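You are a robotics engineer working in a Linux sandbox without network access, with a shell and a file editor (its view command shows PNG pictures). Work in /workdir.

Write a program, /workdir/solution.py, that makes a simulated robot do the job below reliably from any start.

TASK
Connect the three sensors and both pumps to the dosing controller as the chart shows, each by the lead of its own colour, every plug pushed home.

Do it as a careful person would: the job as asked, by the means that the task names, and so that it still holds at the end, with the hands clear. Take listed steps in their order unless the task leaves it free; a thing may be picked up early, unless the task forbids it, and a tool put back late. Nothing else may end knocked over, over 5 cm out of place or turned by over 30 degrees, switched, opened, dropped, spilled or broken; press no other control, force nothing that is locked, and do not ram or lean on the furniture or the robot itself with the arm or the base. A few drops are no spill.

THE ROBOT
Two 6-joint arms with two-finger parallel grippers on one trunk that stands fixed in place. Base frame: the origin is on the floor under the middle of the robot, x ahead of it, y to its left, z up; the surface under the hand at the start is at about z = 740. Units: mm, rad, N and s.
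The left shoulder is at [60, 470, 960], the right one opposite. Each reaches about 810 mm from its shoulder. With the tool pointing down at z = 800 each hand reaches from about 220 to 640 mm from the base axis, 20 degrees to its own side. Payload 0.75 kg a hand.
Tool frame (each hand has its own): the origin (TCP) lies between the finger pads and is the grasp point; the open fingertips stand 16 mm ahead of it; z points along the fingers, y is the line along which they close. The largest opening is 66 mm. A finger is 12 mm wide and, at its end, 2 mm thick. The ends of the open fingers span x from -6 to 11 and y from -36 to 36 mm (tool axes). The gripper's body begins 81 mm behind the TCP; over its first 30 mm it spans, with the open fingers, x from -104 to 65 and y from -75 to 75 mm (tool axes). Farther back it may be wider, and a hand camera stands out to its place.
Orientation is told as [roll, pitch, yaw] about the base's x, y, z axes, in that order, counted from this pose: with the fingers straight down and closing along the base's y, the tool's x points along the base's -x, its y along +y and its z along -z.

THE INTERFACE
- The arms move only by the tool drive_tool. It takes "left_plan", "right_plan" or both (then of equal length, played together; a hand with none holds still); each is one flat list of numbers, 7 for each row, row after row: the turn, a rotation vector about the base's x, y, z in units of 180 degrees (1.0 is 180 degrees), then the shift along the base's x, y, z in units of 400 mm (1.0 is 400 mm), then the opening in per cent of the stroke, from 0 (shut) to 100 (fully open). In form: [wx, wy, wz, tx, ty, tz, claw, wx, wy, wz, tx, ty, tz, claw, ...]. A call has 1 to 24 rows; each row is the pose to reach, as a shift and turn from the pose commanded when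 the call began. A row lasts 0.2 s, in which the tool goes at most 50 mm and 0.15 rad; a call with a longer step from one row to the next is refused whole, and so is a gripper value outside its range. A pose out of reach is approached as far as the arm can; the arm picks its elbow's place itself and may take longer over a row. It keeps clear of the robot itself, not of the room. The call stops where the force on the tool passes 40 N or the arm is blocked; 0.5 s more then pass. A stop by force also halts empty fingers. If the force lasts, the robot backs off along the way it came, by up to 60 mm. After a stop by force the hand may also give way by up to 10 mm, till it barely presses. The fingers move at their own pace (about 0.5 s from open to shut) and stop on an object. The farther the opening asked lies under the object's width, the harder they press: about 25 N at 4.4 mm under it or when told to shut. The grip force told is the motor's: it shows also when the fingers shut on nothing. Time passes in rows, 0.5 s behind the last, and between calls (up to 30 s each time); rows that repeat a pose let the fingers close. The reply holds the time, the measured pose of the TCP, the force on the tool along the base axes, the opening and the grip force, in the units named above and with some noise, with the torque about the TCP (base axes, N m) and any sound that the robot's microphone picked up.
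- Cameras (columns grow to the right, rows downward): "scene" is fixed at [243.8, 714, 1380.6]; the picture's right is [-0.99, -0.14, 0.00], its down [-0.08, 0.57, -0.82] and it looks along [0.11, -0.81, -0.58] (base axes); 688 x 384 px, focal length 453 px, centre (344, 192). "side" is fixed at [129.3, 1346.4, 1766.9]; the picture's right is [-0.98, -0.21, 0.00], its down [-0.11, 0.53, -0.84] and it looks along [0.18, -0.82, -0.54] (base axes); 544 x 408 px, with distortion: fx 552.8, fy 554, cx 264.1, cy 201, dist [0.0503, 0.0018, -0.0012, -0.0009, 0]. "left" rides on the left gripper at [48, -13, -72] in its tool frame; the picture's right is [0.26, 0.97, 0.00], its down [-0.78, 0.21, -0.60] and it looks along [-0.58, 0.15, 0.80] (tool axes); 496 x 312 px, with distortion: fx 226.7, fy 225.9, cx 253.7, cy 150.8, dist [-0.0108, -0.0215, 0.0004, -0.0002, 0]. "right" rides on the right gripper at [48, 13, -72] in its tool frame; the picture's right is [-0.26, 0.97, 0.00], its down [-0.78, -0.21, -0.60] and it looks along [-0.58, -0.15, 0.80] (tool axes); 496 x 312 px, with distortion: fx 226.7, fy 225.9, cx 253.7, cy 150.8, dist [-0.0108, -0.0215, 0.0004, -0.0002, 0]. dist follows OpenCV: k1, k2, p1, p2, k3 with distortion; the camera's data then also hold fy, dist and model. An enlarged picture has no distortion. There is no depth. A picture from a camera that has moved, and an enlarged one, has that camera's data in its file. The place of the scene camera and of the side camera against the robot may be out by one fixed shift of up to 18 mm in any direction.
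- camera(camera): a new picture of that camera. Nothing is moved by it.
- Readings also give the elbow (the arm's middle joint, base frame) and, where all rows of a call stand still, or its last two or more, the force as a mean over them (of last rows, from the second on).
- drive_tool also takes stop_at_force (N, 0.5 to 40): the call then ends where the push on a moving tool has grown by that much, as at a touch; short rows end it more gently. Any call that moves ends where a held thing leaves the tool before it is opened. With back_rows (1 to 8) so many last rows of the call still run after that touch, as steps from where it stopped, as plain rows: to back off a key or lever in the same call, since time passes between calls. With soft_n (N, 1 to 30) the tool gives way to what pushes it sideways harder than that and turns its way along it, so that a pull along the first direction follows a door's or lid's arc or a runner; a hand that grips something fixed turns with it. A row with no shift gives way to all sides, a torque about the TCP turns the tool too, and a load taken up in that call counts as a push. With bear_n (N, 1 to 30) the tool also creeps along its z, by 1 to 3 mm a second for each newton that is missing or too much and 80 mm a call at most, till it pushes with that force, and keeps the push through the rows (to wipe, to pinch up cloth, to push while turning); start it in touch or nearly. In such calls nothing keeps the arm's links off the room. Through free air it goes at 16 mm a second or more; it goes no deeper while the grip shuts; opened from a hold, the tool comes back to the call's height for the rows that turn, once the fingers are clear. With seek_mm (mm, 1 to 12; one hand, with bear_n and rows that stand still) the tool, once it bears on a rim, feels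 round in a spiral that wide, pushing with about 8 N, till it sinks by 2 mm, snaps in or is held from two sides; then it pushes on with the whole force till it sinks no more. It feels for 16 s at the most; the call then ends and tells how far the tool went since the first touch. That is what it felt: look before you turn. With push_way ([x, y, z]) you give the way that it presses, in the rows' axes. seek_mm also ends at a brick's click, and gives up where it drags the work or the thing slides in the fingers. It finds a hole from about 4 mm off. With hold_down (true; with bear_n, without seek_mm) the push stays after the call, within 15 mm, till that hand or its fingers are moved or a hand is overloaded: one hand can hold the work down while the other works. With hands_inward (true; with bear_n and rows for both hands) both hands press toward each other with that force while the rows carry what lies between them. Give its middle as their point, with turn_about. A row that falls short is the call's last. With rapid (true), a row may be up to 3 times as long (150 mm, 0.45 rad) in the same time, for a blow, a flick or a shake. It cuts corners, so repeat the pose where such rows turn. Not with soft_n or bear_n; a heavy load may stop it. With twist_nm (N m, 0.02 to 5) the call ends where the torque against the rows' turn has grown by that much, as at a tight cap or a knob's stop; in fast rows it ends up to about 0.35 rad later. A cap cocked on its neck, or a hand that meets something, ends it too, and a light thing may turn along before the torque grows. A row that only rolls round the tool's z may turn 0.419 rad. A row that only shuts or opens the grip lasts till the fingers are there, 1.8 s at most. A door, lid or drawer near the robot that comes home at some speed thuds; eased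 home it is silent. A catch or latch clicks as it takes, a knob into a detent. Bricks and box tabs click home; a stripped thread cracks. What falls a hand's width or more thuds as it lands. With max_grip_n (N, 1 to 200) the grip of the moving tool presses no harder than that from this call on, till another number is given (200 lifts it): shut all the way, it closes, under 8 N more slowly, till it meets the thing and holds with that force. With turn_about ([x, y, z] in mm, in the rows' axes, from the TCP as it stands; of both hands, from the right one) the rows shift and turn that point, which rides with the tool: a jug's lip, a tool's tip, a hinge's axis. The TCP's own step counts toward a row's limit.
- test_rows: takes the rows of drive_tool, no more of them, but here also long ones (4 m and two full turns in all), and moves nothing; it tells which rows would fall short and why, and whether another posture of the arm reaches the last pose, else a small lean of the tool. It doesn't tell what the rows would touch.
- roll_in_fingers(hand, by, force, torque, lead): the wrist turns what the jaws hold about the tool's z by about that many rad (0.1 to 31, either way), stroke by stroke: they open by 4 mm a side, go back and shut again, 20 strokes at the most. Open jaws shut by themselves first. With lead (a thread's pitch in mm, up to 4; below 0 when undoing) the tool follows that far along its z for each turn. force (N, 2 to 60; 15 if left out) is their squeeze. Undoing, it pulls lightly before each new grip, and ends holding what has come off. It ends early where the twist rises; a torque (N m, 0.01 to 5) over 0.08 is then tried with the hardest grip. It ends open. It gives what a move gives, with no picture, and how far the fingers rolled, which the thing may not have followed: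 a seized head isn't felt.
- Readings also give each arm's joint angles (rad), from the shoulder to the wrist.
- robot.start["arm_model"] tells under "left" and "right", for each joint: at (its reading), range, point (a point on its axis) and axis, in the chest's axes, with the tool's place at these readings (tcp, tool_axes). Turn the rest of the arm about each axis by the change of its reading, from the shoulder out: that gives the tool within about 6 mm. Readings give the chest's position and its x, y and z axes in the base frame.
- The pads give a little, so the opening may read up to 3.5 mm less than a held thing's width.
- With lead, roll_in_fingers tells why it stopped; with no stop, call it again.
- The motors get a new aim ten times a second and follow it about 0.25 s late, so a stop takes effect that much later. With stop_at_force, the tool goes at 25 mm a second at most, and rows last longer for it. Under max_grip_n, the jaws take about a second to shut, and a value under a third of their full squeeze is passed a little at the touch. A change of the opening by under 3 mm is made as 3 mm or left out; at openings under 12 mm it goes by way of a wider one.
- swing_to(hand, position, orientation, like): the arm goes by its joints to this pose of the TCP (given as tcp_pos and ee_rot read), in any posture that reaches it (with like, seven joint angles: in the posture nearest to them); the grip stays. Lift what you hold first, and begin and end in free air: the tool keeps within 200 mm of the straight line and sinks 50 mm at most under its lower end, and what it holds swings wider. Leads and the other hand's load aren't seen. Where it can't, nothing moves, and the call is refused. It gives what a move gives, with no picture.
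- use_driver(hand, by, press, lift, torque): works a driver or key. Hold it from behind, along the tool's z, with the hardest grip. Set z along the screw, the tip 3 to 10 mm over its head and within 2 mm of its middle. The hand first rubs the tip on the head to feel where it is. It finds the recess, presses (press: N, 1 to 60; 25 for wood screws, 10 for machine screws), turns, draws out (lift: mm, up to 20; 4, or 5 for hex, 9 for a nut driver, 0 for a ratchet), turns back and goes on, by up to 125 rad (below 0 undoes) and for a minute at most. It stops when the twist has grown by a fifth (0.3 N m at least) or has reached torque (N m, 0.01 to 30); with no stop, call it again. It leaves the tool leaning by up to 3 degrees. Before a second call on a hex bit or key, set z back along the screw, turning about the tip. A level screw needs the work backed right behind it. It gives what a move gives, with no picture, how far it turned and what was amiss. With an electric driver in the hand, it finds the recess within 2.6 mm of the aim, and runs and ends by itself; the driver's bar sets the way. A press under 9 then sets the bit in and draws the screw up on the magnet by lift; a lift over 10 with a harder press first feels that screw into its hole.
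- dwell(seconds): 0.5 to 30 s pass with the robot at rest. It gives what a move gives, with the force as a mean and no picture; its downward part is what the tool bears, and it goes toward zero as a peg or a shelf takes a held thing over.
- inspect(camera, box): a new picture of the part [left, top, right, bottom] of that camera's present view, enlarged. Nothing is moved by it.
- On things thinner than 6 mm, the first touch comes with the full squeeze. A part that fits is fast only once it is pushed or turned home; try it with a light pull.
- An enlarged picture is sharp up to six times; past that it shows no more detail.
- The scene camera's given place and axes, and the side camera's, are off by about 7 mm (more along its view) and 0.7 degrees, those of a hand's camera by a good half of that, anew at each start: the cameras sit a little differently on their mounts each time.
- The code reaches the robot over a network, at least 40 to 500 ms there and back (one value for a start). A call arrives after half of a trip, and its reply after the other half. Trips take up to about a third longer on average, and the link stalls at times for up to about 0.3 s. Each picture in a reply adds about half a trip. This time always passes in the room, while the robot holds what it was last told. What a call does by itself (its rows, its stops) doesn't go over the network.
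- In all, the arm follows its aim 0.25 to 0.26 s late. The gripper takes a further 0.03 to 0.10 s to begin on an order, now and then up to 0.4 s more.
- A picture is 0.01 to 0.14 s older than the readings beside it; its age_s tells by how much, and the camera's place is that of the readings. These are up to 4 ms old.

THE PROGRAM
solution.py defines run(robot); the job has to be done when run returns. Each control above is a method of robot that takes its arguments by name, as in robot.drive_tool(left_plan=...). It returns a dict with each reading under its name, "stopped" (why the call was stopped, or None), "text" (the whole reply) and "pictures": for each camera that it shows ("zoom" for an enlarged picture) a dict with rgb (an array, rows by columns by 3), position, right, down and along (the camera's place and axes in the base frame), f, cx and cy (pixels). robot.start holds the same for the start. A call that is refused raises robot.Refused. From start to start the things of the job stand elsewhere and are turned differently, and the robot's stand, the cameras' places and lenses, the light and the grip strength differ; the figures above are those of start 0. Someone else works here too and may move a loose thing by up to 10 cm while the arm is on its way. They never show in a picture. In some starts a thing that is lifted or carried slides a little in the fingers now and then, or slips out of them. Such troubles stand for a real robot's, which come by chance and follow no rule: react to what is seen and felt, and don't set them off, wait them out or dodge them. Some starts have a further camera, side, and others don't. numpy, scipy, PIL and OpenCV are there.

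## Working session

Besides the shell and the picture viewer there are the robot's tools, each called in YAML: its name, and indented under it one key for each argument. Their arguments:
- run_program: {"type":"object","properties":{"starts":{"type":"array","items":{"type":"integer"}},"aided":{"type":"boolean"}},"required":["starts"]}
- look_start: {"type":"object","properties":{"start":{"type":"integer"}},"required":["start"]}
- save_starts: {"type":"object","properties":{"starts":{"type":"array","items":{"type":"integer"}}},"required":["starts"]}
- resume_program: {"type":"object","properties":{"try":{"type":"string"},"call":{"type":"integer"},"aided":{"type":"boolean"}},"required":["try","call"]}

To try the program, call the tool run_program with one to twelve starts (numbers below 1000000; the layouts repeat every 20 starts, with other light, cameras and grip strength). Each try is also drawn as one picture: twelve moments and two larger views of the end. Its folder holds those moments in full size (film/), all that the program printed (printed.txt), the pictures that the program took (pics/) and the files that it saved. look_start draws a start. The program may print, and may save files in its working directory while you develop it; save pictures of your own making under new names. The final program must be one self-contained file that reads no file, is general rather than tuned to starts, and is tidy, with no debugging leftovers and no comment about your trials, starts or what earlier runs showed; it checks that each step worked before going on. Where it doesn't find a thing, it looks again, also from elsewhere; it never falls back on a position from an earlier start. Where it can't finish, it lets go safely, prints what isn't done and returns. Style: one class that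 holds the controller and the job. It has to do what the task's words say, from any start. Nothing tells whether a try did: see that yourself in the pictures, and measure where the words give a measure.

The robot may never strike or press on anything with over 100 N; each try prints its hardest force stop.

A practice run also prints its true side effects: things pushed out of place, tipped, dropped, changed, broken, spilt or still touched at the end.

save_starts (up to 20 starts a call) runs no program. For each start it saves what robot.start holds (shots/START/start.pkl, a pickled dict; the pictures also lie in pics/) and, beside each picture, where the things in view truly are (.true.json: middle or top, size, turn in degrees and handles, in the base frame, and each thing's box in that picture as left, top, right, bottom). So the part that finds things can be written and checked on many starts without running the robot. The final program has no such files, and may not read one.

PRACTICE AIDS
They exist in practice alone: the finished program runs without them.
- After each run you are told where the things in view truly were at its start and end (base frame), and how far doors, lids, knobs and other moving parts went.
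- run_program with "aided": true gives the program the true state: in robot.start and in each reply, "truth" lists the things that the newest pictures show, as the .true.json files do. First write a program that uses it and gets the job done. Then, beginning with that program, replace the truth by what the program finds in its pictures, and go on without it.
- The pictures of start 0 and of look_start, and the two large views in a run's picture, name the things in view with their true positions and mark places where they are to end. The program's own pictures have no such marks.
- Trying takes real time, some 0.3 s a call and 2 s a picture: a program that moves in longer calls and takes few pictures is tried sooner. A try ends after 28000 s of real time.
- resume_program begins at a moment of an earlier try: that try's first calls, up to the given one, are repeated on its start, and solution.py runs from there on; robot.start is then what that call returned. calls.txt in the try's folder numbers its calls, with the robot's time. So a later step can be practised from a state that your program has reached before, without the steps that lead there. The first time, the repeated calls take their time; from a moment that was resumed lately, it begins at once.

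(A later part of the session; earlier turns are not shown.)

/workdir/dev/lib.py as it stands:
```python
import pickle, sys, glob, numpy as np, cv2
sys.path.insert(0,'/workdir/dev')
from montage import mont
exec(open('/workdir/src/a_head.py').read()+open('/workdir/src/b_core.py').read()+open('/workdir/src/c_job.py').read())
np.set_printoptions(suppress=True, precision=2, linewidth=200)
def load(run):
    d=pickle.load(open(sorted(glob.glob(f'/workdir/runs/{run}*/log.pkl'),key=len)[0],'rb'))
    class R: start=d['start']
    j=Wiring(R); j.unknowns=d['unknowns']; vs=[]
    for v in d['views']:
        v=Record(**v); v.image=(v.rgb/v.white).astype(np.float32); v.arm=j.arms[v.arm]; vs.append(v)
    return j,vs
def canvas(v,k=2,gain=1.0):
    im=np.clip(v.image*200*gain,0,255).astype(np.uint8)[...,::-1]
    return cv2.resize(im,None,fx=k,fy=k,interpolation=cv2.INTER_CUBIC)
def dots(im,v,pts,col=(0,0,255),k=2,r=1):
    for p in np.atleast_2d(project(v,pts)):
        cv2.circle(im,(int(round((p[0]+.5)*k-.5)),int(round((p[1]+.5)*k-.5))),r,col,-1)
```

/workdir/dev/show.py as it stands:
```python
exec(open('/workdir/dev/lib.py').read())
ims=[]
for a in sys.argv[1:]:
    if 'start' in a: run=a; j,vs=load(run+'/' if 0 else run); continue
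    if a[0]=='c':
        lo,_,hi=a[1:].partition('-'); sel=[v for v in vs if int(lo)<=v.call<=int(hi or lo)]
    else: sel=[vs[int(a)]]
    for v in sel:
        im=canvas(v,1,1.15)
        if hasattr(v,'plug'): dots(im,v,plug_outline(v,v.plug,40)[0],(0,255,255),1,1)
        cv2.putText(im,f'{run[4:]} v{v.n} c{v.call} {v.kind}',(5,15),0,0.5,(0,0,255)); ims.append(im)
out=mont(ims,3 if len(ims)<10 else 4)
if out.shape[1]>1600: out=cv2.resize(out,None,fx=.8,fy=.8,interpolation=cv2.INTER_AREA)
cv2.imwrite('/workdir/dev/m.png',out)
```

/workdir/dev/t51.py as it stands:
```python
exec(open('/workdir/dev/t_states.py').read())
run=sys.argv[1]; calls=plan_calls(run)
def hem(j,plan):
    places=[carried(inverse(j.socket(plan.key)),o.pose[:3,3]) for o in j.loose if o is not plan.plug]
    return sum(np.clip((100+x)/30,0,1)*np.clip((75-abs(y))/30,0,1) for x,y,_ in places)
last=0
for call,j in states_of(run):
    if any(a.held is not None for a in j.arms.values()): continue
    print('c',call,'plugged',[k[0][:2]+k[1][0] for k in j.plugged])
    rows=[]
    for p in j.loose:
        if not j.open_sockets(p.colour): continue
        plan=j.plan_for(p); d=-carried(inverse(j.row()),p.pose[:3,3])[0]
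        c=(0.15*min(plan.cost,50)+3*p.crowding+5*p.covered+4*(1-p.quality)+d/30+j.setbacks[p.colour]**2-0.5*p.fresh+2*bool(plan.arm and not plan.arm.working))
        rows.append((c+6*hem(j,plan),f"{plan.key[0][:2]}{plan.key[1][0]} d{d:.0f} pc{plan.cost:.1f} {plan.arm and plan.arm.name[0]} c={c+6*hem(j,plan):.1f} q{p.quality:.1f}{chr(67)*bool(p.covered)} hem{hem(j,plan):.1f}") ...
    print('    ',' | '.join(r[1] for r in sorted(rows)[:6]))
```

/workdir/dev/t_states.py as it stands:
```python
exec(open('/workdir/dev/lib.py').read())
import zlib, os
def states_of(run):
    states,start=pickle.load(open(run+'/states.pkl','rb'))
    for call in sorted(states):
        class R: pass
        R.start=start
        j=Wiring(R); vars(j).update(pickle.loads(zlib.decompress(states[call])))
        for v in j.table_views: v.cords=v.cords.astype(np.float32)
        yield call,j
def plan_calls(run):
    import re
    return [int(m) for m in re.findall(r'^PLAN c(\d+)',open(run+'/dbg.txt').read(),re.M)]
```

View /workdir/dev/m.png

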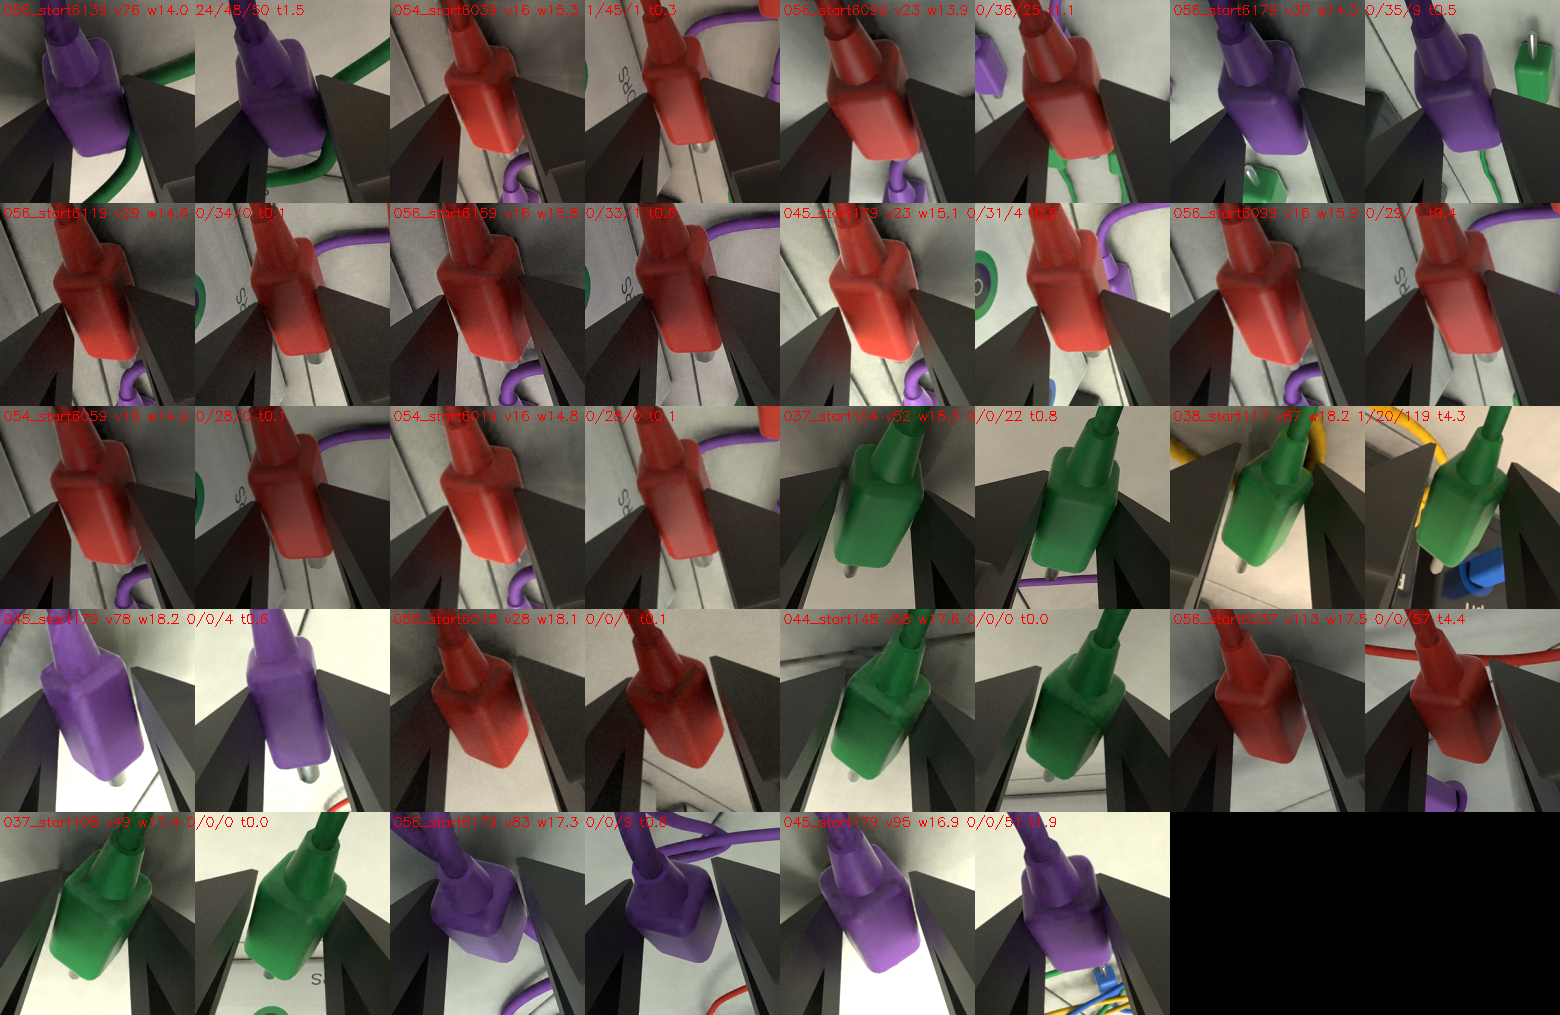

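```bash
cd /workdir && grep -E "PLAN|HOME .* red|AGAIN|SHED" runs/056_start6037/dbg.txt | cut -c1-110 | head -14; python3 dev/show.py 056_start6037 c30-135 2>&1 | tail -2; grep -lE "gap=|" /dev/null; for r in runs/0[345]*_start*; do s=${r##*start}; if [ $((s%20)) = 17 ] && [ -f $r/dbg.txt ]; then echo $r $(grep -E "HOME .* red |AGAIN" $r/dbg.txt | awk '{printf "%s ", ($1=="AGAIN"?"A":$4)}'); fi; done
```

```text
PLAN c35 t47.9 red right re(431,-56,746 h123 q1.00 c0.0*) lean -32 tilt 17 cost 9.6
 HOME v21 red 3.3 q0.93 ring 17 [-3.3  0.1 -0.3] [-3.7  0.2 -0.4]
 HOME v22 red 3.5 q0.70 ring 16 [-3.4 -0.2 -0.2] [-6.2  0.3 -0.1]
 AGAIN c68 red 3.5 
 HOME v24 red 2.1 q0.70 ring 13 [-3.2  0.2  0.1] [ 1.3  0.3 -0.8]
 AGAIN c89 red 2.1 ANEW
 SHED c97
PLAN c128 t172.5 rec right re(382,-81,746 h108 q1.00 c0.0*) lean 0 tilt 22 cost 0.9
PLAN c164 t224.1 pud right pu(338,-167,745 h108 q0.99 c0.0*) lean 0 tilt 22 cost 0.8
PLAN c198 t271.1 puc right pu(299,-179,745 h106 q1.00 c0.0*) lean 0 tilt 22 cost 0.9
PLAN c229 t315.0 grd left gr(448,44,745 h-100 q1.00 c0.0*) lean 24 tilt -12 cost 17.3
PLAN c247 t344.4 grc left gr(403,49,746 h-84 q1.00 c0.0*) lean 0 tilt 27 cost 1.5
PLAN c284 t398.1 yed left ye(337,30,746 h-131 q1.00 c0.0*) lean 0 tilt 22 cost 0.8
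PLAN c318 t443.7 yec left ye(303,50,746 h-129 q0.99 c0.0*) lean 0 tilt 22 cost 0.9
runs/032_start57 inf A inf inf inf inf
runs/033_start57 -0.6 -0.5 A A -0.3
runs/034_start57 -0.7 -0.6 A -0.6
runs/035_start57 -0.6 -0.6 A A -0.6
runs/038_start117 -0.5 A -0.4 -0.5
runs/044_start137 -0.6 -0.6
runs/045_start177 -0.4 -0.4
runs/054_start6017 3.3 3.5 A 1.9 A -0.1
runs/056_start6037 3.3 3.5 A 2.1 A 3.3 A 3.1 A -0.5 -0.4
```

View /workdir/dev/m.png

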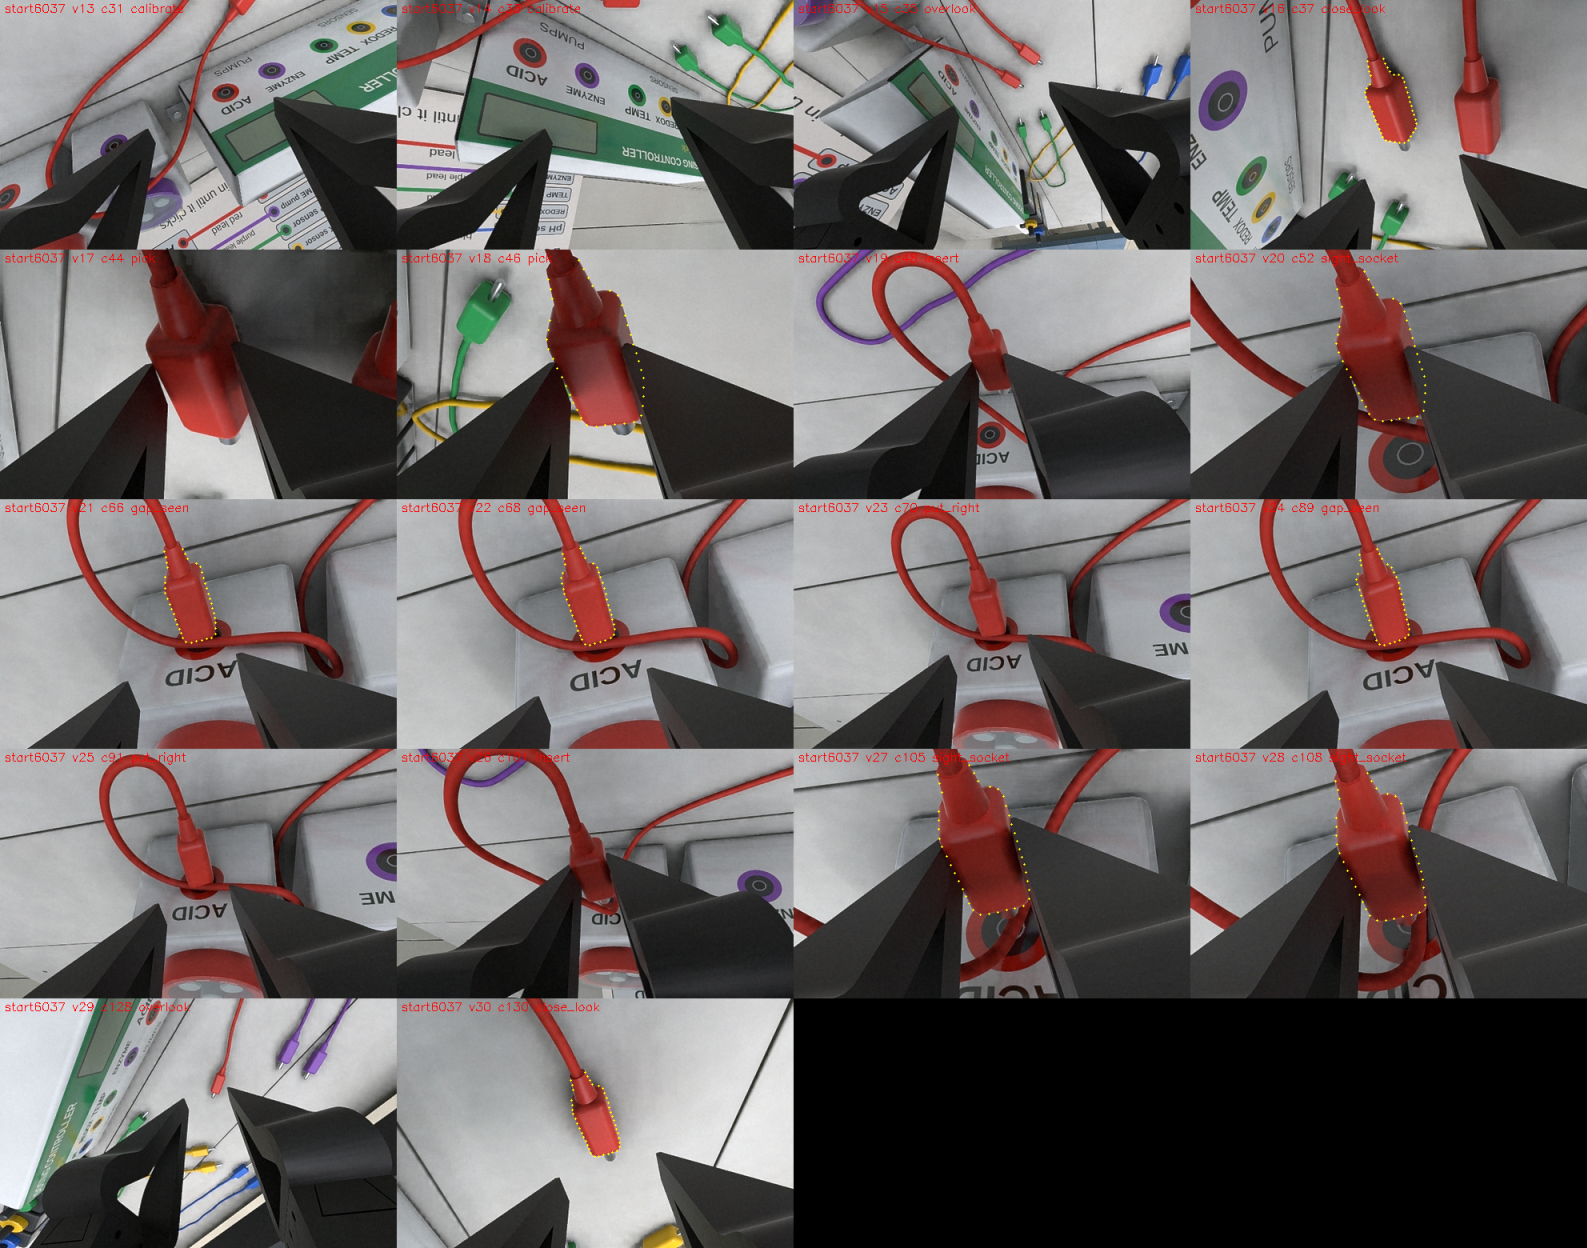

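```bash
cd /workdir && for r in runs/0[345]*_start*; do s=${r##*start}; if { [ $((s%20)) = 17 ] || [ $((s%20)) = 2 ]; } && [ -f $r/dbg.txt ]; then echo $r $((s%20)) $(grep -E "^PLAN" $r/dbg.txt | awk '{printf "%s ", $4}') "|" $(grep -E "AGAIN|SHED" $r/dbg.txt | awk '{printf "%s:%s ", $1,$3}'); fi; done; python3 dev/t51.py runs/056_start6037 | head -2 | cut -c1-250; python3 dev/t51.py runs/045_start177 | head -6 | cut -c1-250; echo; grep -h "AGAIN" runs/0[345][0-9]*/dbg.txt | awk '{print int($4+0.5), $5}' | sort | uniq -c; grep -H "AGAIN" runs/03[7-9]*/dbg.txt runs/0[45]*/dbg.txt | awk '$5>2'
```

```text
runs/030_start42 2 rec rec rec rec rec rec rec rec rec rec rec rec rec rec rec rec rec rec rec rec rec rec rec rec rec rec rec rec rec rec rec rec rec rec rec rec rec rec rec rec rec rec rec rec rec |
runs/031_start42 2 rec rec grc |
runs/032_start57 17 rec grc grd grd yed yec yec pud puc rec yec bld yec blc blc yec yec red red red red red red red red red red red red red red red red red red red red red red red red red red red red | SHED: SHED: SHED: AGAIN:grc
runs/033_start57 17 red red red red | AGAIN:rec AGAIN:grc
runs/034_start57 17 red red rec | AGAIN:grc
runs/035_start57 17 red red red | AGAIN:rec AGAIN:grc
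runs/037_start102 2 red rec grd grc yed yec bld blc pud puc |
runs/038_start117 17 rec red grc grd yed yec pud puc bld blc grd | SHED: AGAIN:grd
runs/038_start122 2 red rec grd grc yed yec bld blc pud puc |
runs/044_start137 17 rec red grc grd yed grd yec pud puc bld blc |
runs/044_start142 2 red rec grd grc yed yec pud puc bld blc |
runs/045_start177 17 rec red grc grd yed yec pud puc bld blc grd grd grd grd grd |
runs/054_start6002 2 grd yed red rec grc yec bld blc pud puc |
runs/054_start6017 17 red rec pud grd grc yed yec grd bld puc blc | AGAIN:red AGAIN:red SHED:
runs/056_start6037 17 red rec pud puc grd grc yed yec grd bld blc red | AGAIN:red AGAIN:red SHED: AGAIN:red AGAIN:red SHED:
c 33 plugged []
     red d44 pc17.1 r c=4.6 q0.9 hem0.0 | grd d30 pc19.4 l c=5.5 q1.0 hem0.0 | pud d137 pc0.8 r c=5.7 q0.7 hem0.0 | yed d142 pc1.3 l c=6.4 q1.0 hem0.0 | rec d78 pc3.7 r c=8.3 q0.9 hem0.8 | bld d229 pc1.4 l c=9.8 q1.0 hem0.0
c 33 plugged []
     red d44 pc17.2 r c=4.9 q0.8 hem0.0 | yed d142 pc1.3 l c=7.1 q0.9 hem0.0 | rec d78 pc4.0 r c=9.0 q0.7 hem0.8 | bld d229 pc1.7 l c=9.9 q1.0 hem0.0 | pud d134 pc0.8 r c=11.1 q0.6C hem0.0 | grc d73 pc2.2 l c=11.4 q0.9 hem1.2
c 62 plugged ['rec']
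     red d56 pc10.2 r c=3.4 q1.0 hem0.0 | grd d40 pc18.1 l c=6.3 q0.9 hem0.0 | pud d174 pc0.8 r c=7.4 q0.6 hem0.0 | yed d151 pc1.3 l c=7.5 q0.9 hem0.0 | bld d238 pc1.7 l c=10.6 q0.9 hem0.0 | grc d74 pc2.2 l c=13.7 q0.9 hem1.5
c 95 plugged ['rec', 'red']
     grd d37 pc17.8 l c=6.3 q0.9 hem0.0 | pud d174 pc0.8 r c=7.4 q0.6 hem0.0 | yed d150 pc1.3 l c=7.5 q0.9 hem0.0 | bld d235 pc1.7 l c=10.5 q0.9 hem0.0 | grc d73 pc2.2 l c=11.0 q0.9 hem1.0 | yec d177 pc1.4 l c=19.4 q1.0 hem1.9

     26 1 
      6 2 
      2 2 ANEW
      6 3 
      1 3 ANEW
      2 4 
      1 9 
runs/040_start127/dbg.txt: AGAIN c460 grc 2.3 
runs/045_start166/dbg.txt: AGAIN c427 puc 2.3 
runs/045_start179/dbg.txt: AGAIN c524 yed 2.7 
runs/054_start6017/dbg.txt: AGAIN c75 red 3.5 
runs/056_start6037/dbg.txt: AGAIN c68 red 3.5 
runs/056_start6037/dbg.txt: AGAIN c89 red 2.1 ANEW
runs/056_start6037/dbg.txt: AGAIN c469 red 3.3 
runs/056_start6037/dbg.txt: AGAIN c492 red 3.1 ANEW
```

```bash
cd /workdir && ls && ls src dev | head -120 && wc -l src/*.py && cat dev/build.sh
```

```text
__pycache__
dev
pics
runs
shots
solution.py
src
src_v1
src_v2
src_v3
src_v4
src_v5
src_v6
src_v7
src_v8
src_v8_keep
start0
dev:
ba.py
ba0.pkl
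ba1.pkl
ba11.pkl
ba13.pkl
ba2.py
ba6.pkl
base.py
build.sh
cam0.pkl
cam1.pkl
cam11.pkl
cam13.pkl
cam6.pkl
debug.py
e1.py
e2.py
e3.py
e4.py
e5.py
e6.py
e7.py
ebase.py
fake.py
faults.py
final_v8.py
fitarm.py
kin.py
lib.py
m.png
m0.png
m1.png
m2.png
montage.py
o1
o2
obs0.pkl
obs1.pkl
obs11.pkl
obs13.pkl
obs6.pkl
only_insert.py
only_tug.py
pics.py
pstat.py
s.sh
show.py
sub.py
sum.py
t1.py
t2.py
t20.py
t21.py
t22.py
t23.py
t24.py
t25.py
t26.py
t27.py
t28.py
t3.py
t30.py
t31.py
t32.py
t33.py
t34.py
t4.py
t40.py
t41.py
t42.py
t43.py
t44.py
t45.py
t46.py
t47.py
t48.py
t49.py
t5.py
t50.py
t51.py
t52.py
t53.py
t54.py
t55.py
t56.py
t57.py
t58.py
t9.py
t_cov.py
t_cov2.py
t_low.py
t_states.py
t_tugplace.py
tips.py
vis0.py
vis1.py

src:
a_head.py
b_core.py
c_job.py
  612 src/a_head.py
  322 src/b_core.py
  817 src/c_job.py
 1751 total
#!/bin/bash
cd /workdir; cat src/a_head.py > solution.py; printf '\n\n' >> solution.py; cat src/b_core.py src/c_job.py >> solution.py
if [ "$1" != final ]; then cat dev/debug.py >> solution.py; fi
if [ -n "$2" ]; then echo "RESUME = ('$1', $2)" >> solution.py; fi
python3 -m py_compile solution.py
```

```bash
cd /workdir && sed -n 1,420p src/c_job.py
```

```text
    def travel(self, arm, tool, stride=35.0):
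        """Goes to a pose, with the other arm out of the way."""
        for other in self.arms.values():
            if other is not arm:
                self.park(other)
        arm.working = True
        self.go_round(arm, tool, stride)

    def go_round(self, arm, tool, stride):
        """Goes to a pose, by way of higher poses if the straight way is too near to things."""
        start, points = self.true_tool(arm), self.outline(arm, arm.opening)
        enough = min(15, self.clearance(start, points) - 2, self.clearance(tool, points) - 2)
        routes = []
        for lift in (0, 30, 60, 100, 140):
            height = min(start[2, 3], tool[2, 3]) + lift
            via = [self.stepped_back(arm, end, height) for end in (start, tool)] if lift else []
            postures = [arm.joints] + [backward(arm, waypoint) for waypoint in via + [tool]]
            if any(joints is None for joints in postures):
                continue
            gap = min(self.clearance(row, points) for first, last in zip(postures, postures[1:])
                      for row in self.path_between(arm, first, last, 20))
            routes.append((gap, -lift, via))
            if gap >= enough:
                break
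        if not routes or max(routes)[0] < enough - 8:
            raise RuntimeError("there is no clear way to a pose")
        self.move(arm, tool, stride, max(routes)[2], may_spin=True)

    def stepped_back(self, arm, tool, height):
        """The pose raised to at least this height, drawn toward the open table and kept in reach."""
        lift = max(0, height - tool[2, 3])
        inward = np.clip(((STAND_FRONT + self.row()[0, 3]) / 2 - tool[0, 3]) / 300, -0.3, 0.3)
        tool = pose(lift * (Z + inward * X)) @ tool
        wrist = carried(tool, -Z * WRIST) - arm.points[1]
        return pose(-wrist * max(0, 1 - (FULL_STRETCH - 12) / np.linalg.norm(wrist))) @ tool

    def park(self, arm):
        """Takes an arm up and off to its own side."""
        if arm.working:
            self.go_round(arm, hand((250, 380 * arm.side, 1000), yaw=-25 * arm.side), 35.0)
            arm.working = False

    # ------------------------------------------------------------ judging poses

    @staticmethod
    def outline(arm, opening):
        """The hand's points, with those of the plug that it holds."""
        if arm.held is None:
            return hand_points(opening)
        plug = carried(arm.held, np.outer((-24, 0, 14, 28), X))
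        return np.vstack([hand_points(2 * HALF_WIDTH), np.c_[plug, (4, 8, 8, 3)]])

    def clearance(self, tool, points):
        """How far the hand keeps from the devices, the chart, the table, the stand and the plugged plugs."""
        if not self.row_found:
            return np.inf
        x, y, z = carried(inverse(self.row()) @ tool, points[:, :3]).T
        gaps = [np.max([-x, z - DEVICE_TOP, np.abs(y) - ROW_HALF_LENGTH], axis=0),
                np.maximum(CHART_BEHIND - x, z - CHART_TOP),
                z + SOCKET_HEIGHT + 12 * (points[:, 2] > -20),
                stand_gap(carried(tool, points[:, :3])) - 4]
        gaps += [np.linalg.norm([np.minimum(x + 45, 0), y - SOCKETS[key], z], axis=0) - 9
                 for key in self.plugged]
        return np.min(gaps - points[:, 3])

    def strain(self, arm, tool, points):
        """How awkward a pose is for the arm and how tight for the hand; infinite if it is not to be had."""
        stretch = np.linalg.norm(carried(tool, -Z * WRIST) - arm.points[1])
        joints = backward(arm, tool) if stretch < FULL_STRETCH - 12 else None
        if joints is None or joints[4] < 0.2 or np.any(np.abs(joints - arm.middle) > arm.travel - JOINT_MARGIN):
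            return np.inf
        gap = self.clearance(tool, points)
        if tool[0, 3] < STAND_FRONT + 150:
            as_sent = raised(forward(arm, joints - self.unknowns[arm.slots][:6]), -7)
            gap = min(gap, stand_gap(carried(as_sent, points[:, :3])).min() - KEEP_OFF)
        if gap < 1:
            return np.inf
        excess = (stretch - 520) / 35, (0.5 - joints[4]) / 0.2, (abs(joints[5]) - 2.5) / 0.25, (10 - gap) / 6
        return np.sum(np.maximum(0, excess) ** 2)

    @staticmethod
    def aimed(arm, point, distance, lean, tilt, yaw):
        """The pose from which the camera sees a point clear of the fingers."""
        tool = hand(lean=lean, tilt=tilt, yaw=yaw)
        sight = arm.mount[:3, 3] + distance * np.array([-0.33, 0.08 * arm.side, 0.94])
        return pose(point - carried(tool, sight)) @ tool

    @staticmethod
    def seated(socket, colour, roll, depth):
        """The pose of a plug whose tip is this deep in a socket."""
        return socket @ pose(X * (depth - HALF_LENGTH - PIN[colour]), roll=roll * DEG)

    def best_roll(self, arm, key, held):
        """The easiest roll about the socket's axis for putting a held plug in: (cost, roll)."""
        socket, points, choices = self.socket(key), hand_points(30), []
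        for roll in range(-40, 41, 10):
            home, before = (self.seated(socket, key[0], roll, depth) @ inverse(held)
                            for depth in (PIN[key[0]], -30))
            cost = self.strain(arm, home, points) + self.strain(arm, raised(before, 20), points) / 4
            choices.append((cost + (roll / 25) ** 2, roll))
        return min(choices)

    def go_to_see(self, point, distance, stances):
        """Goes to the easiest stance (cost, arm, tilt, yaw) that has a point in view; gives its arm."""
        choices = []
        for cost, arm, tilt, yaw in stances:
            tool = self.aimed(arm, point, distance, 0, tilt, yaw)
            cost += self.strain(arm, tool, hand_points(arm.opening)) + (not arm.working)
            choices.append((cost, arm, tool))
        cost, arm, tool = cheapest(choices)
        if cost == np.inf:
            return None
        self.travel(arm, tool)
        return arm

    # ------------------------------------------------------------ finding the devices

    def calibrate(self, arm):
        """Finds the camera's place on the hand, the row of sockets, and the errors of the arm."""
        views = []
        for x, y, z in ((300, 200, 920), (280, 100, 940), (260, 300, 900), (320, 160, 980), (240, 180, 900)):
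            self.travel(arm, hand((x, y * arm.side, z)))
            views.append(self.look_at(arm, (8, 0, 15), 2.0))
            if len(views) > 1 and self.calibrate_mount(arm, views):
                break
        for x, y, yaw in ((540, 60, -10), (480, -40, -30), (580, 200, 0), (460, 140, -20), (620, 20, -20)):
            if self.row_found:
                break
            place = (x, y * arm.side, TABLE + SOCKET_HEIGHT)
            self.travel(arm, self.aimed(arm, place, 320, 0, 30, yaw * arm.side))
            self.sight_rings(self.look_at(arm, (20, 0, 15), 1.2), rough=True)
        if not self.row_found:
            raise RuntimeError("the sockets were not found")
        sightings = 0
        for y, distance, lean, tilt, yaw in ((70, 230, 0, 32, -25), (240, 200, 15, 30, 15),
                                             (120, 190, -20, 22, -5), (40, 200, 10, 35, -45),
                                             (250, 250, 0, 25, -15), (180, 260, 0, 35, 0)):
            tool = self.aimed(arm, carried(self.row(), Y * y * arm.side), distance, lean * arm.side, tilt,
                              yaw * arm.side + heading(self.row()) / DEG)
            if sightings < 4 and self.strain(arm, tool, hand_points(STROKE)) < np.inf:
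                self.travel(arm, tool)
                sightings += bool(self.sight_rings(self.look_at(arm, (20, 0, 15), 1.2), rough=True))

    # ------------------------------------------------------------ finding the plugs

    def open_sockets(self, colour):
        return [key for key in SOCKETS if key[0] == colour and key not in self.plugged]

    @staticmethod
    def in_clear_view(view, points):
        """Whether points lie well within the picture, and clear of the fingers."""
        x, _, z = ((points - view.camera[:3, 3]) @ view.tool[:3, :3]).T
        return in_picture(view, project(view, points), 12) & (-x < 0.5 * z)

    def note_plugs(self, view):
        """Brings the list of loose plugs up to date with a view of the table."""
        cords, eye = cords_in(view), view.camera[:3, 3]
        for colour in HUE:
            seated = [carried(self.socket(key), -X * 16) for key in self.plugged if key[0] == colour]

            def wanted(place):
                x, y, _ = carried(inverse(self.row()), place)
                sight = (place - eye) / np.linalg.norm(place - eye)
                return ((x < -4 or abs(y) > ROW_HALF_LENGTH) and np.linalg.norm(place - eye) < 480
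                        and all(np.linalg.norm(np.cross(sight, plug - eye)) > 18 for plug in seated))

            count = len(self.open_sockets(colour))
            found = plugs_in(view, colour, wanted) if count else []
            for plug in found:
                plug.fresh = bool(self.in_clear_view(view, plug.pose[:3, 3]))
                note_room(view, cords, plug)
            kept = [plug for plug in self.loose if plug.colour == colour
                    and not self.in_clear_view(view, plug.pose[:3, 3])]
            for plug in found:
                twins = [old for old in kept if np.linalg.norm(old.pose[:3, 3] - plug.pose[:3, 3]) < 15]
                if plug.fresh or not any(old.fresh for old in twins):
                    kept = [old for old in kept if not any(old is twin for twin in twins)] + [plug]
            kept.sort(key=lambda plug: -plug.quality - 0.15 * plug.fresh)
            self.loose = [plug for plug in self.loose if plug.colour != colour] + kept[:count]
        view.cords = cords
        self.table_views = [view] + self.table_views[:7]

    def overlook(self, place, yaw, distance, arms):
        """Looks down on a place on the table from the easiest pose that is turned about this way."""
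        stances = [((turn / 90) ** 2 + (tilt + 10) / 30, arm, tilt, yaw / DEG + turn)
                   for arm in arms for turn in range(-180, 180, 20) for tilt in (-10, 5, 20)]
        arm = self.go_to_see(place, distance, stances)
        if arm:
            self.note_plugs(self.look(arm))

    def search(self, colours, thorough):
        """Looks over the table until the plugs of these colours, or at least one of them, are known."""
        missing = sum(len(self.open_sockets(colour)) for colour in colours)
        side = 1 if sum(SOCKETS[colour, "device"] for colour in colours) > 0 else -1
        x, y, _ = self.row()[:3, 3]
        places = [(x - 170, y + along * side, -90 * side) for along in (50, 170, -60, 290)]
        if thorough:
            places += [(x - back, y + along * side, 0) for back in (70, 200, 320) for along in (100, 330, -130)]
            places += [(x - 170, y + along * side, -90 * side) for along in (420, -200, -340)]
        for x, y, yaw in places:
            if sum(plug.colour in colours for plug in self.loose) >= (1 if thorough else missing):
                return
            place = np.array([max(x, STAND_FRONT + 50), y, TABLE])
            self.overlook(place, (yaw + 55 * side * self.vain_searches) * DEG, 290 - 20 * self.vain_searches,
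                          self.arms.values())
        self.vain_searches += thorough and not self.loose

    # ------------------------------------------------------------ choosing what to do next

    def socket_for(self, plug):
        """A free socket for a plug; of two plugs, each gets the one that leaves the lead uncrossed."""
        keys = sorted(self.open_sockets(plug.colour), key=SOCKETS.get)
        others = [other for other in self.loose if other.colour == plug.colour and other is not plug]
        if len(keys) == 1 or not others:
            return max(keys, key=lambda key: key[1] == "device")
        left = plug.pose[:3, 1] + others[0].pose[:3, 1]
        return keys[int(left @ (plug.pose[:3, 3] - others[0].pose[:3, 3]) > 0)]

    def plan_for(self, plug):
        """The best hand and grip for a plug; a grip that can't put it in may still serve to move it."""
        key, flat = self.socket_for(plug), pose(plug.pose[:3, 3], yaw=heading(plug.pose))
        roll, pitch, _ = rotation_vector(flat[:3, :3].T @ plug.pose[:3, :3]) / DEG
        points = hand_points(plug.opening)
        best = Record(cost=np.inf, plug=plug, key=key, arm=None)
        for arm, tilt in itertools.product(self.arms.values(), (22, 17, 27, 12, 32, 2, -12)):
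            cost, lean = min((self.strain(arm, flat @ grip_on_plug(lean, tilt, plug.shift), points)
                              + ((lean - roll / 2) / 12) ** 2, lean) for lean in range(-32, 33, 8))
            cost += min(((tilt + pitch - 22) / 12) ** 2, 3) + 0.5 * (not arm.working)
            cost += 2 * sum(self.failed_grips.count((key, arm.name, tilt + near)) for near in (-5, 0, 5))
            if cost < best.cost:
                held = inverse(grip_on_plug(0, tilt + pitch - 3, plug.shift + 3))
                cost += min(10, self.best_roll(arm, key, held)[0])
            if cost < best.cost:
                best = Record(cost=cost, plug=plug, key=key, arm=arm, lean=lean, tilt=tilt)
        return best

    def overhang(self, key, place):
        """From 0 to 1: how much a plug in this socket, with its cord, stands over a place on the table."""
        x, y, _ = carried(inverse(self.socket(key)), place[:3, 3])
        return np.interp(-x, (70, 100), (1, 0)) * np.interp(abs(y), (45, 75), (1, 0))

    def choose(self):
        """The next plug: one that lies clear, near the devices, shuts none in, and hasn't given trouble."""
        def cost(plan):
            plug = plan.plug
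            distance = -carried(inverse(self.row()), plug.pose[:3, 3])[0]
            shut_in = sum(self.overhang(plan.key, other.pose) for other in self.loose if other is not plug)
            return (0.15 * min(plan.cost, 50) + 3 * plug.crowding + 5 * plug.covered + 4 * (1 - plug.quality)
                    + distance / 30 + 6 * shut_in + self.setbacks[plug.colour] ** 2 - 0.5 * plug.fresh
                    + 2 * bool(plan.arm and not plan.arm.working))

        self.loose = [plug for plug in self.loose if self.open_sockets(plug.colour)]
        for _ in range(12):
            if not self.loose:
                self.search([colour for colour in HUE if self.open_sockets(colour)], thorough=True)
            if not self.loose:
                break
            plan = min(map(self.plan_for, self.loose), key=cost)
            plug = plan.plug
            if plug.fresh:
                return plan
            self.forget(plug)
            arms = [plan.arm] if plan.arm else self.arms.values()
            self.overlook(plug.pose[:3, 3], heading(plug.pose), 220, arms)
        raise RuntimeError("no loose plug was seen clearly")

    def forget(self, plug):
        self.loose = [other for other in self.loose if other is not plug]

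    # ------------------------------------------------------------ picking a plug up

    @staticmethod
    def above(plan, height):
        """The pose of the planned grip, drawn back along the fingers' lean to this height."""
        flat = pose(plan.plug.pose[:3, 3], yaw=heading(plan.plug.pose))
        flat[2, 3] = max(flat[2, 3] - 0.5, TABLE + 5.5)
        lift = pose(rotation(X * plan.lean * DEG) @ Z * height)
        return flat @ lift @ grip_on_plug(plan.lean, plan.tilt, plan.plug.shift)

    def close_look(self, plan):
        """Goes to just above a plug and looks at it again; tells whether it still points the same way."""
        arm, plug = plan.arm, plan.plug
        arm.opening = 32
        self.travel(arm, self.above(plan, 48))
        view = self.look_at(arm, carried(inverse(self.true_tool(arm)), plug.pose[:3, 3]), 1.8)
        found = plugs_in(view, plug.colour, lambda place: np.linalg.norm(place - plug.pose[:3, 3]) < 25)
        seen = min((seen for seen in found if seen.pose[:3, 0] @ plug.pose[:3, 0] > 0.9), default=None,
                   key=lambda seen: np.linalg.norm(seen.pose[:3, 3] - plug.pose[:3, 3]))
        if seen is None or seen.quality < 0.6:
            standing = standing_plug(view, plug)
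            seen = standing if standing.quality > 0.75 else seen
        if seen is None:
            plug.fresh = False
            raise RuntimeError("the plug is no longer where it was")
        same_way = seen.pose[:3, 0] @ plug.pose[:3, 0] > 0.9
        plug.pose, plug.eye = seen.pose, seen.eye
        note_room(view, cords_in(view), plug)
        return same_way

    def pick(self, plan, picky):
        """Grips a plug and lifts it; if picky, it lets go and gives False where it catches another lead."""
        arm, plug = plan.arm, plan.plug
        arm.opening = plug.opening
        self.lower(arm, lambda height: self.above(plan, height))
        width = self.set_opening(arm, 0)
        if not NARROWEST_GRIP < width < WIDEST_GRIP:
            raise RuntimeError(f"the fingers hold {width} mm, not a plug")
        held = squeezed(inverse(self.true_tool(arm)) @ plug.pose, width)
        if picky and other_lead_caught(self.look_at(arm, held[:3, 3], 3.0), plug.colour, held, width):
            self.release(arm)
            return False
        arm.held = held
        self.forget(plug)
        clear = self.above(plan, 25)
        self.move(arm, self.stepped_back(arm, clear, clear[2, 3] + 45), 12, via=[clear])
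        self.measure_held(arm, plug.colour, self.look_at(arm, arm.held[:3, 3], 3.0))
        self.snags[plug.colour] = 0
        return True

    def lower(self, arm, above):
        """Brings the open fingers down round a thing; `above` gives the pose at each height over it."""
        self.move(arm, above(30))
        self.servo(arm, above(16), 2.5, tries=3)
        self.unsettle()
        self.move(arm, above(7), 6)
        blocked = self.miss(arm, above(7))[2] < -5 and self.force(arm)[2] > 20
        for _ in range(0 if blocked else 2):
            self.move(arm, above(0), 6)
            if self.force(arm)[2] > 11 or np.linalg.norm(self.miss(arm, above(0))) < 2:
                break
        short = np.linalg.norm(self.miss(arm, above(0)))
        if self.force(arm)[2] > 15:
            self.ease_off(arm)
        if short > 7:
            raise RuntimeError("something is in the way of the fingers")

    def unsettle(self):
        """Marks all loose plugs as possibly moved."""
        for plug in self.loose:
            plug.fresh = False

    def measure_held(self, arm, colour, view):
        """Finds how the plug sits between the fingers, where it may have slid and turned."""
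        if self.width(arm) < NARROWEST_GRIP:
            raise RuntimeError("the plug has slipped out")
        guess = view.tool @ squeezed(arm.held, self.width(arm))
        roll_spread = 0.03 + askew(self.width(arm)) / 3
        plug, quality = fit_plug(view, colour, guess, (3, 1.2, 3, roll_spread, 0.12, 0.03))
        to_beat = quality + 0.08
        for x, z, pitch in grid((0, -6, 6), (0, -4), (0, -0.25, 0.25, -0.5, 0.5)):
            if quality > 0.68:
                break
            slid = guess @ pose((x, 0, z), pitch=pitch)
            other, agreement = fit_plug(view, colour, slid, (3, 1.2, 3, 0.15, 0.12, 0.03))
            if agreement > max(quality, to_beat):
                plug, quality = other, agreement
        if quality < 0.45:
            raise RuntimeError("the plug can't be made out between the fingers")
        arm.held = inverse(view.tool) @ plug

    def cord_grips(self, view, plug):
        """The ways to grip a plug's cord where a view shows it bare."""
        points = hand_points(18)
        other_leads = view.cords * ~coloured(view.image, plug.colour, 0.2)
        for length, place in cord_behind(view, plug):
            beside = project(view, carried(place, grid((-8, 0, 8), (-12, -9, -6, 6, 9, 12), (0,))))
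            around = project(view, carried(place, grid(range(-24, 13, 3), range(-21, 22, 3), (0,))))
            trouble = (20 * sampled(view.cords, beside[None]).mean()
                       + 20 * sampled(other_leads, around[None]).mean() + length / 40
                       + 6 * sum(self.overhang(key, place) for key in self.plugged)
                       + 2 * sum(np.linalg.norm(place[:3, 3] - tried) < 25 for tried in self.tugged_at))
            for arm, turn, lean in itertools.product(self.arms.values(), (0, np.pi), range(-16, 17, 8)):
                tool = raised(place, 2) @ pose(yaw=turn) @ grip_on_plug(lean, 0, 0)
                cost = self.strain(arm, tool, points) + trouble + abs(lean) / 8 + (not arm.working)
                yield cost, arm, tool, place, length, view

    def best_cord_grip(self, plug):
        """Looks at a plug's cord, from further sides if need be, for the best way to grip it."""
        choices = [(np.inf,)]
        for behind, turn in ((55, 0), (30, 90), (30, -90), (110, 0)):
            place = carried(plug.pose, -X * behind)
            self.overlook(place, heading(plug.pose) + turn * DEG, 270, self.arms.values())
            choices += self.cord_grips(self.table_views[0], plug)
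            if cheapest(choices)[0] < 8:
                break
        cost, *grip = cheapest(choices)
        if cost == np.inf:
            raise RuntimeError("the cord can't be gripped")
        return grip

    def tug(self, plug):
        """Draws a plug that is covered or hard to get at into the open by its cord."""
        self.snags[plug.colour] = 0
        self.tugs[plug.colour, len(self.open_sockets(plug.colour))] += 1
        arm, tool, place, length, view = self.best_cord_grip(plug)
        self.tugged_at.append(place[:3, 3])
        goal = self.tug_goal(arm, plug, tool, length)
        arm.opening = 18
        self.travel(arm, raised(tool, 55))
        shift = cord_shift(view, self.look_at(arm, (0, 0, 50), 1.6), plug.colour, place)
        tool = pose(shift - Z * min(shift[2], 7)) @ tool
        self.lower(arm, lambda height: raised(tool, height))
        if not self.pinch_cord(arm):
            self.set_opening(arm, 18)
            tool = raised(tool, 22)
            self.servo(arm, tool, 2.5)
            if not self.pinch_cord(arm):
                raise RuntimeError("the fingers missed the cord")
        self.move(arm, raised(goal, 8), 15, via=[raised(tool, 15), raised(goal, 15)])
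        self.release(arm)

    def pinch_cord(self, arm):
        """Holds a cord with about half the full squeeze; tells whether there is one."""
        self.set_opening(arm, CORD_WIDTH - 3.6)
        return self.reply[arm.name + "_grasp_force"] > 2

    def stays_slack(self, colour, place, length):
        """Whether a lead that is held this far from its loose end can go to a place without straining."""
        return all(np.linalg.norm(place[:3, 3] - carried(self.socket(key), -X * 40)) < CORD_LENGTH - length
```

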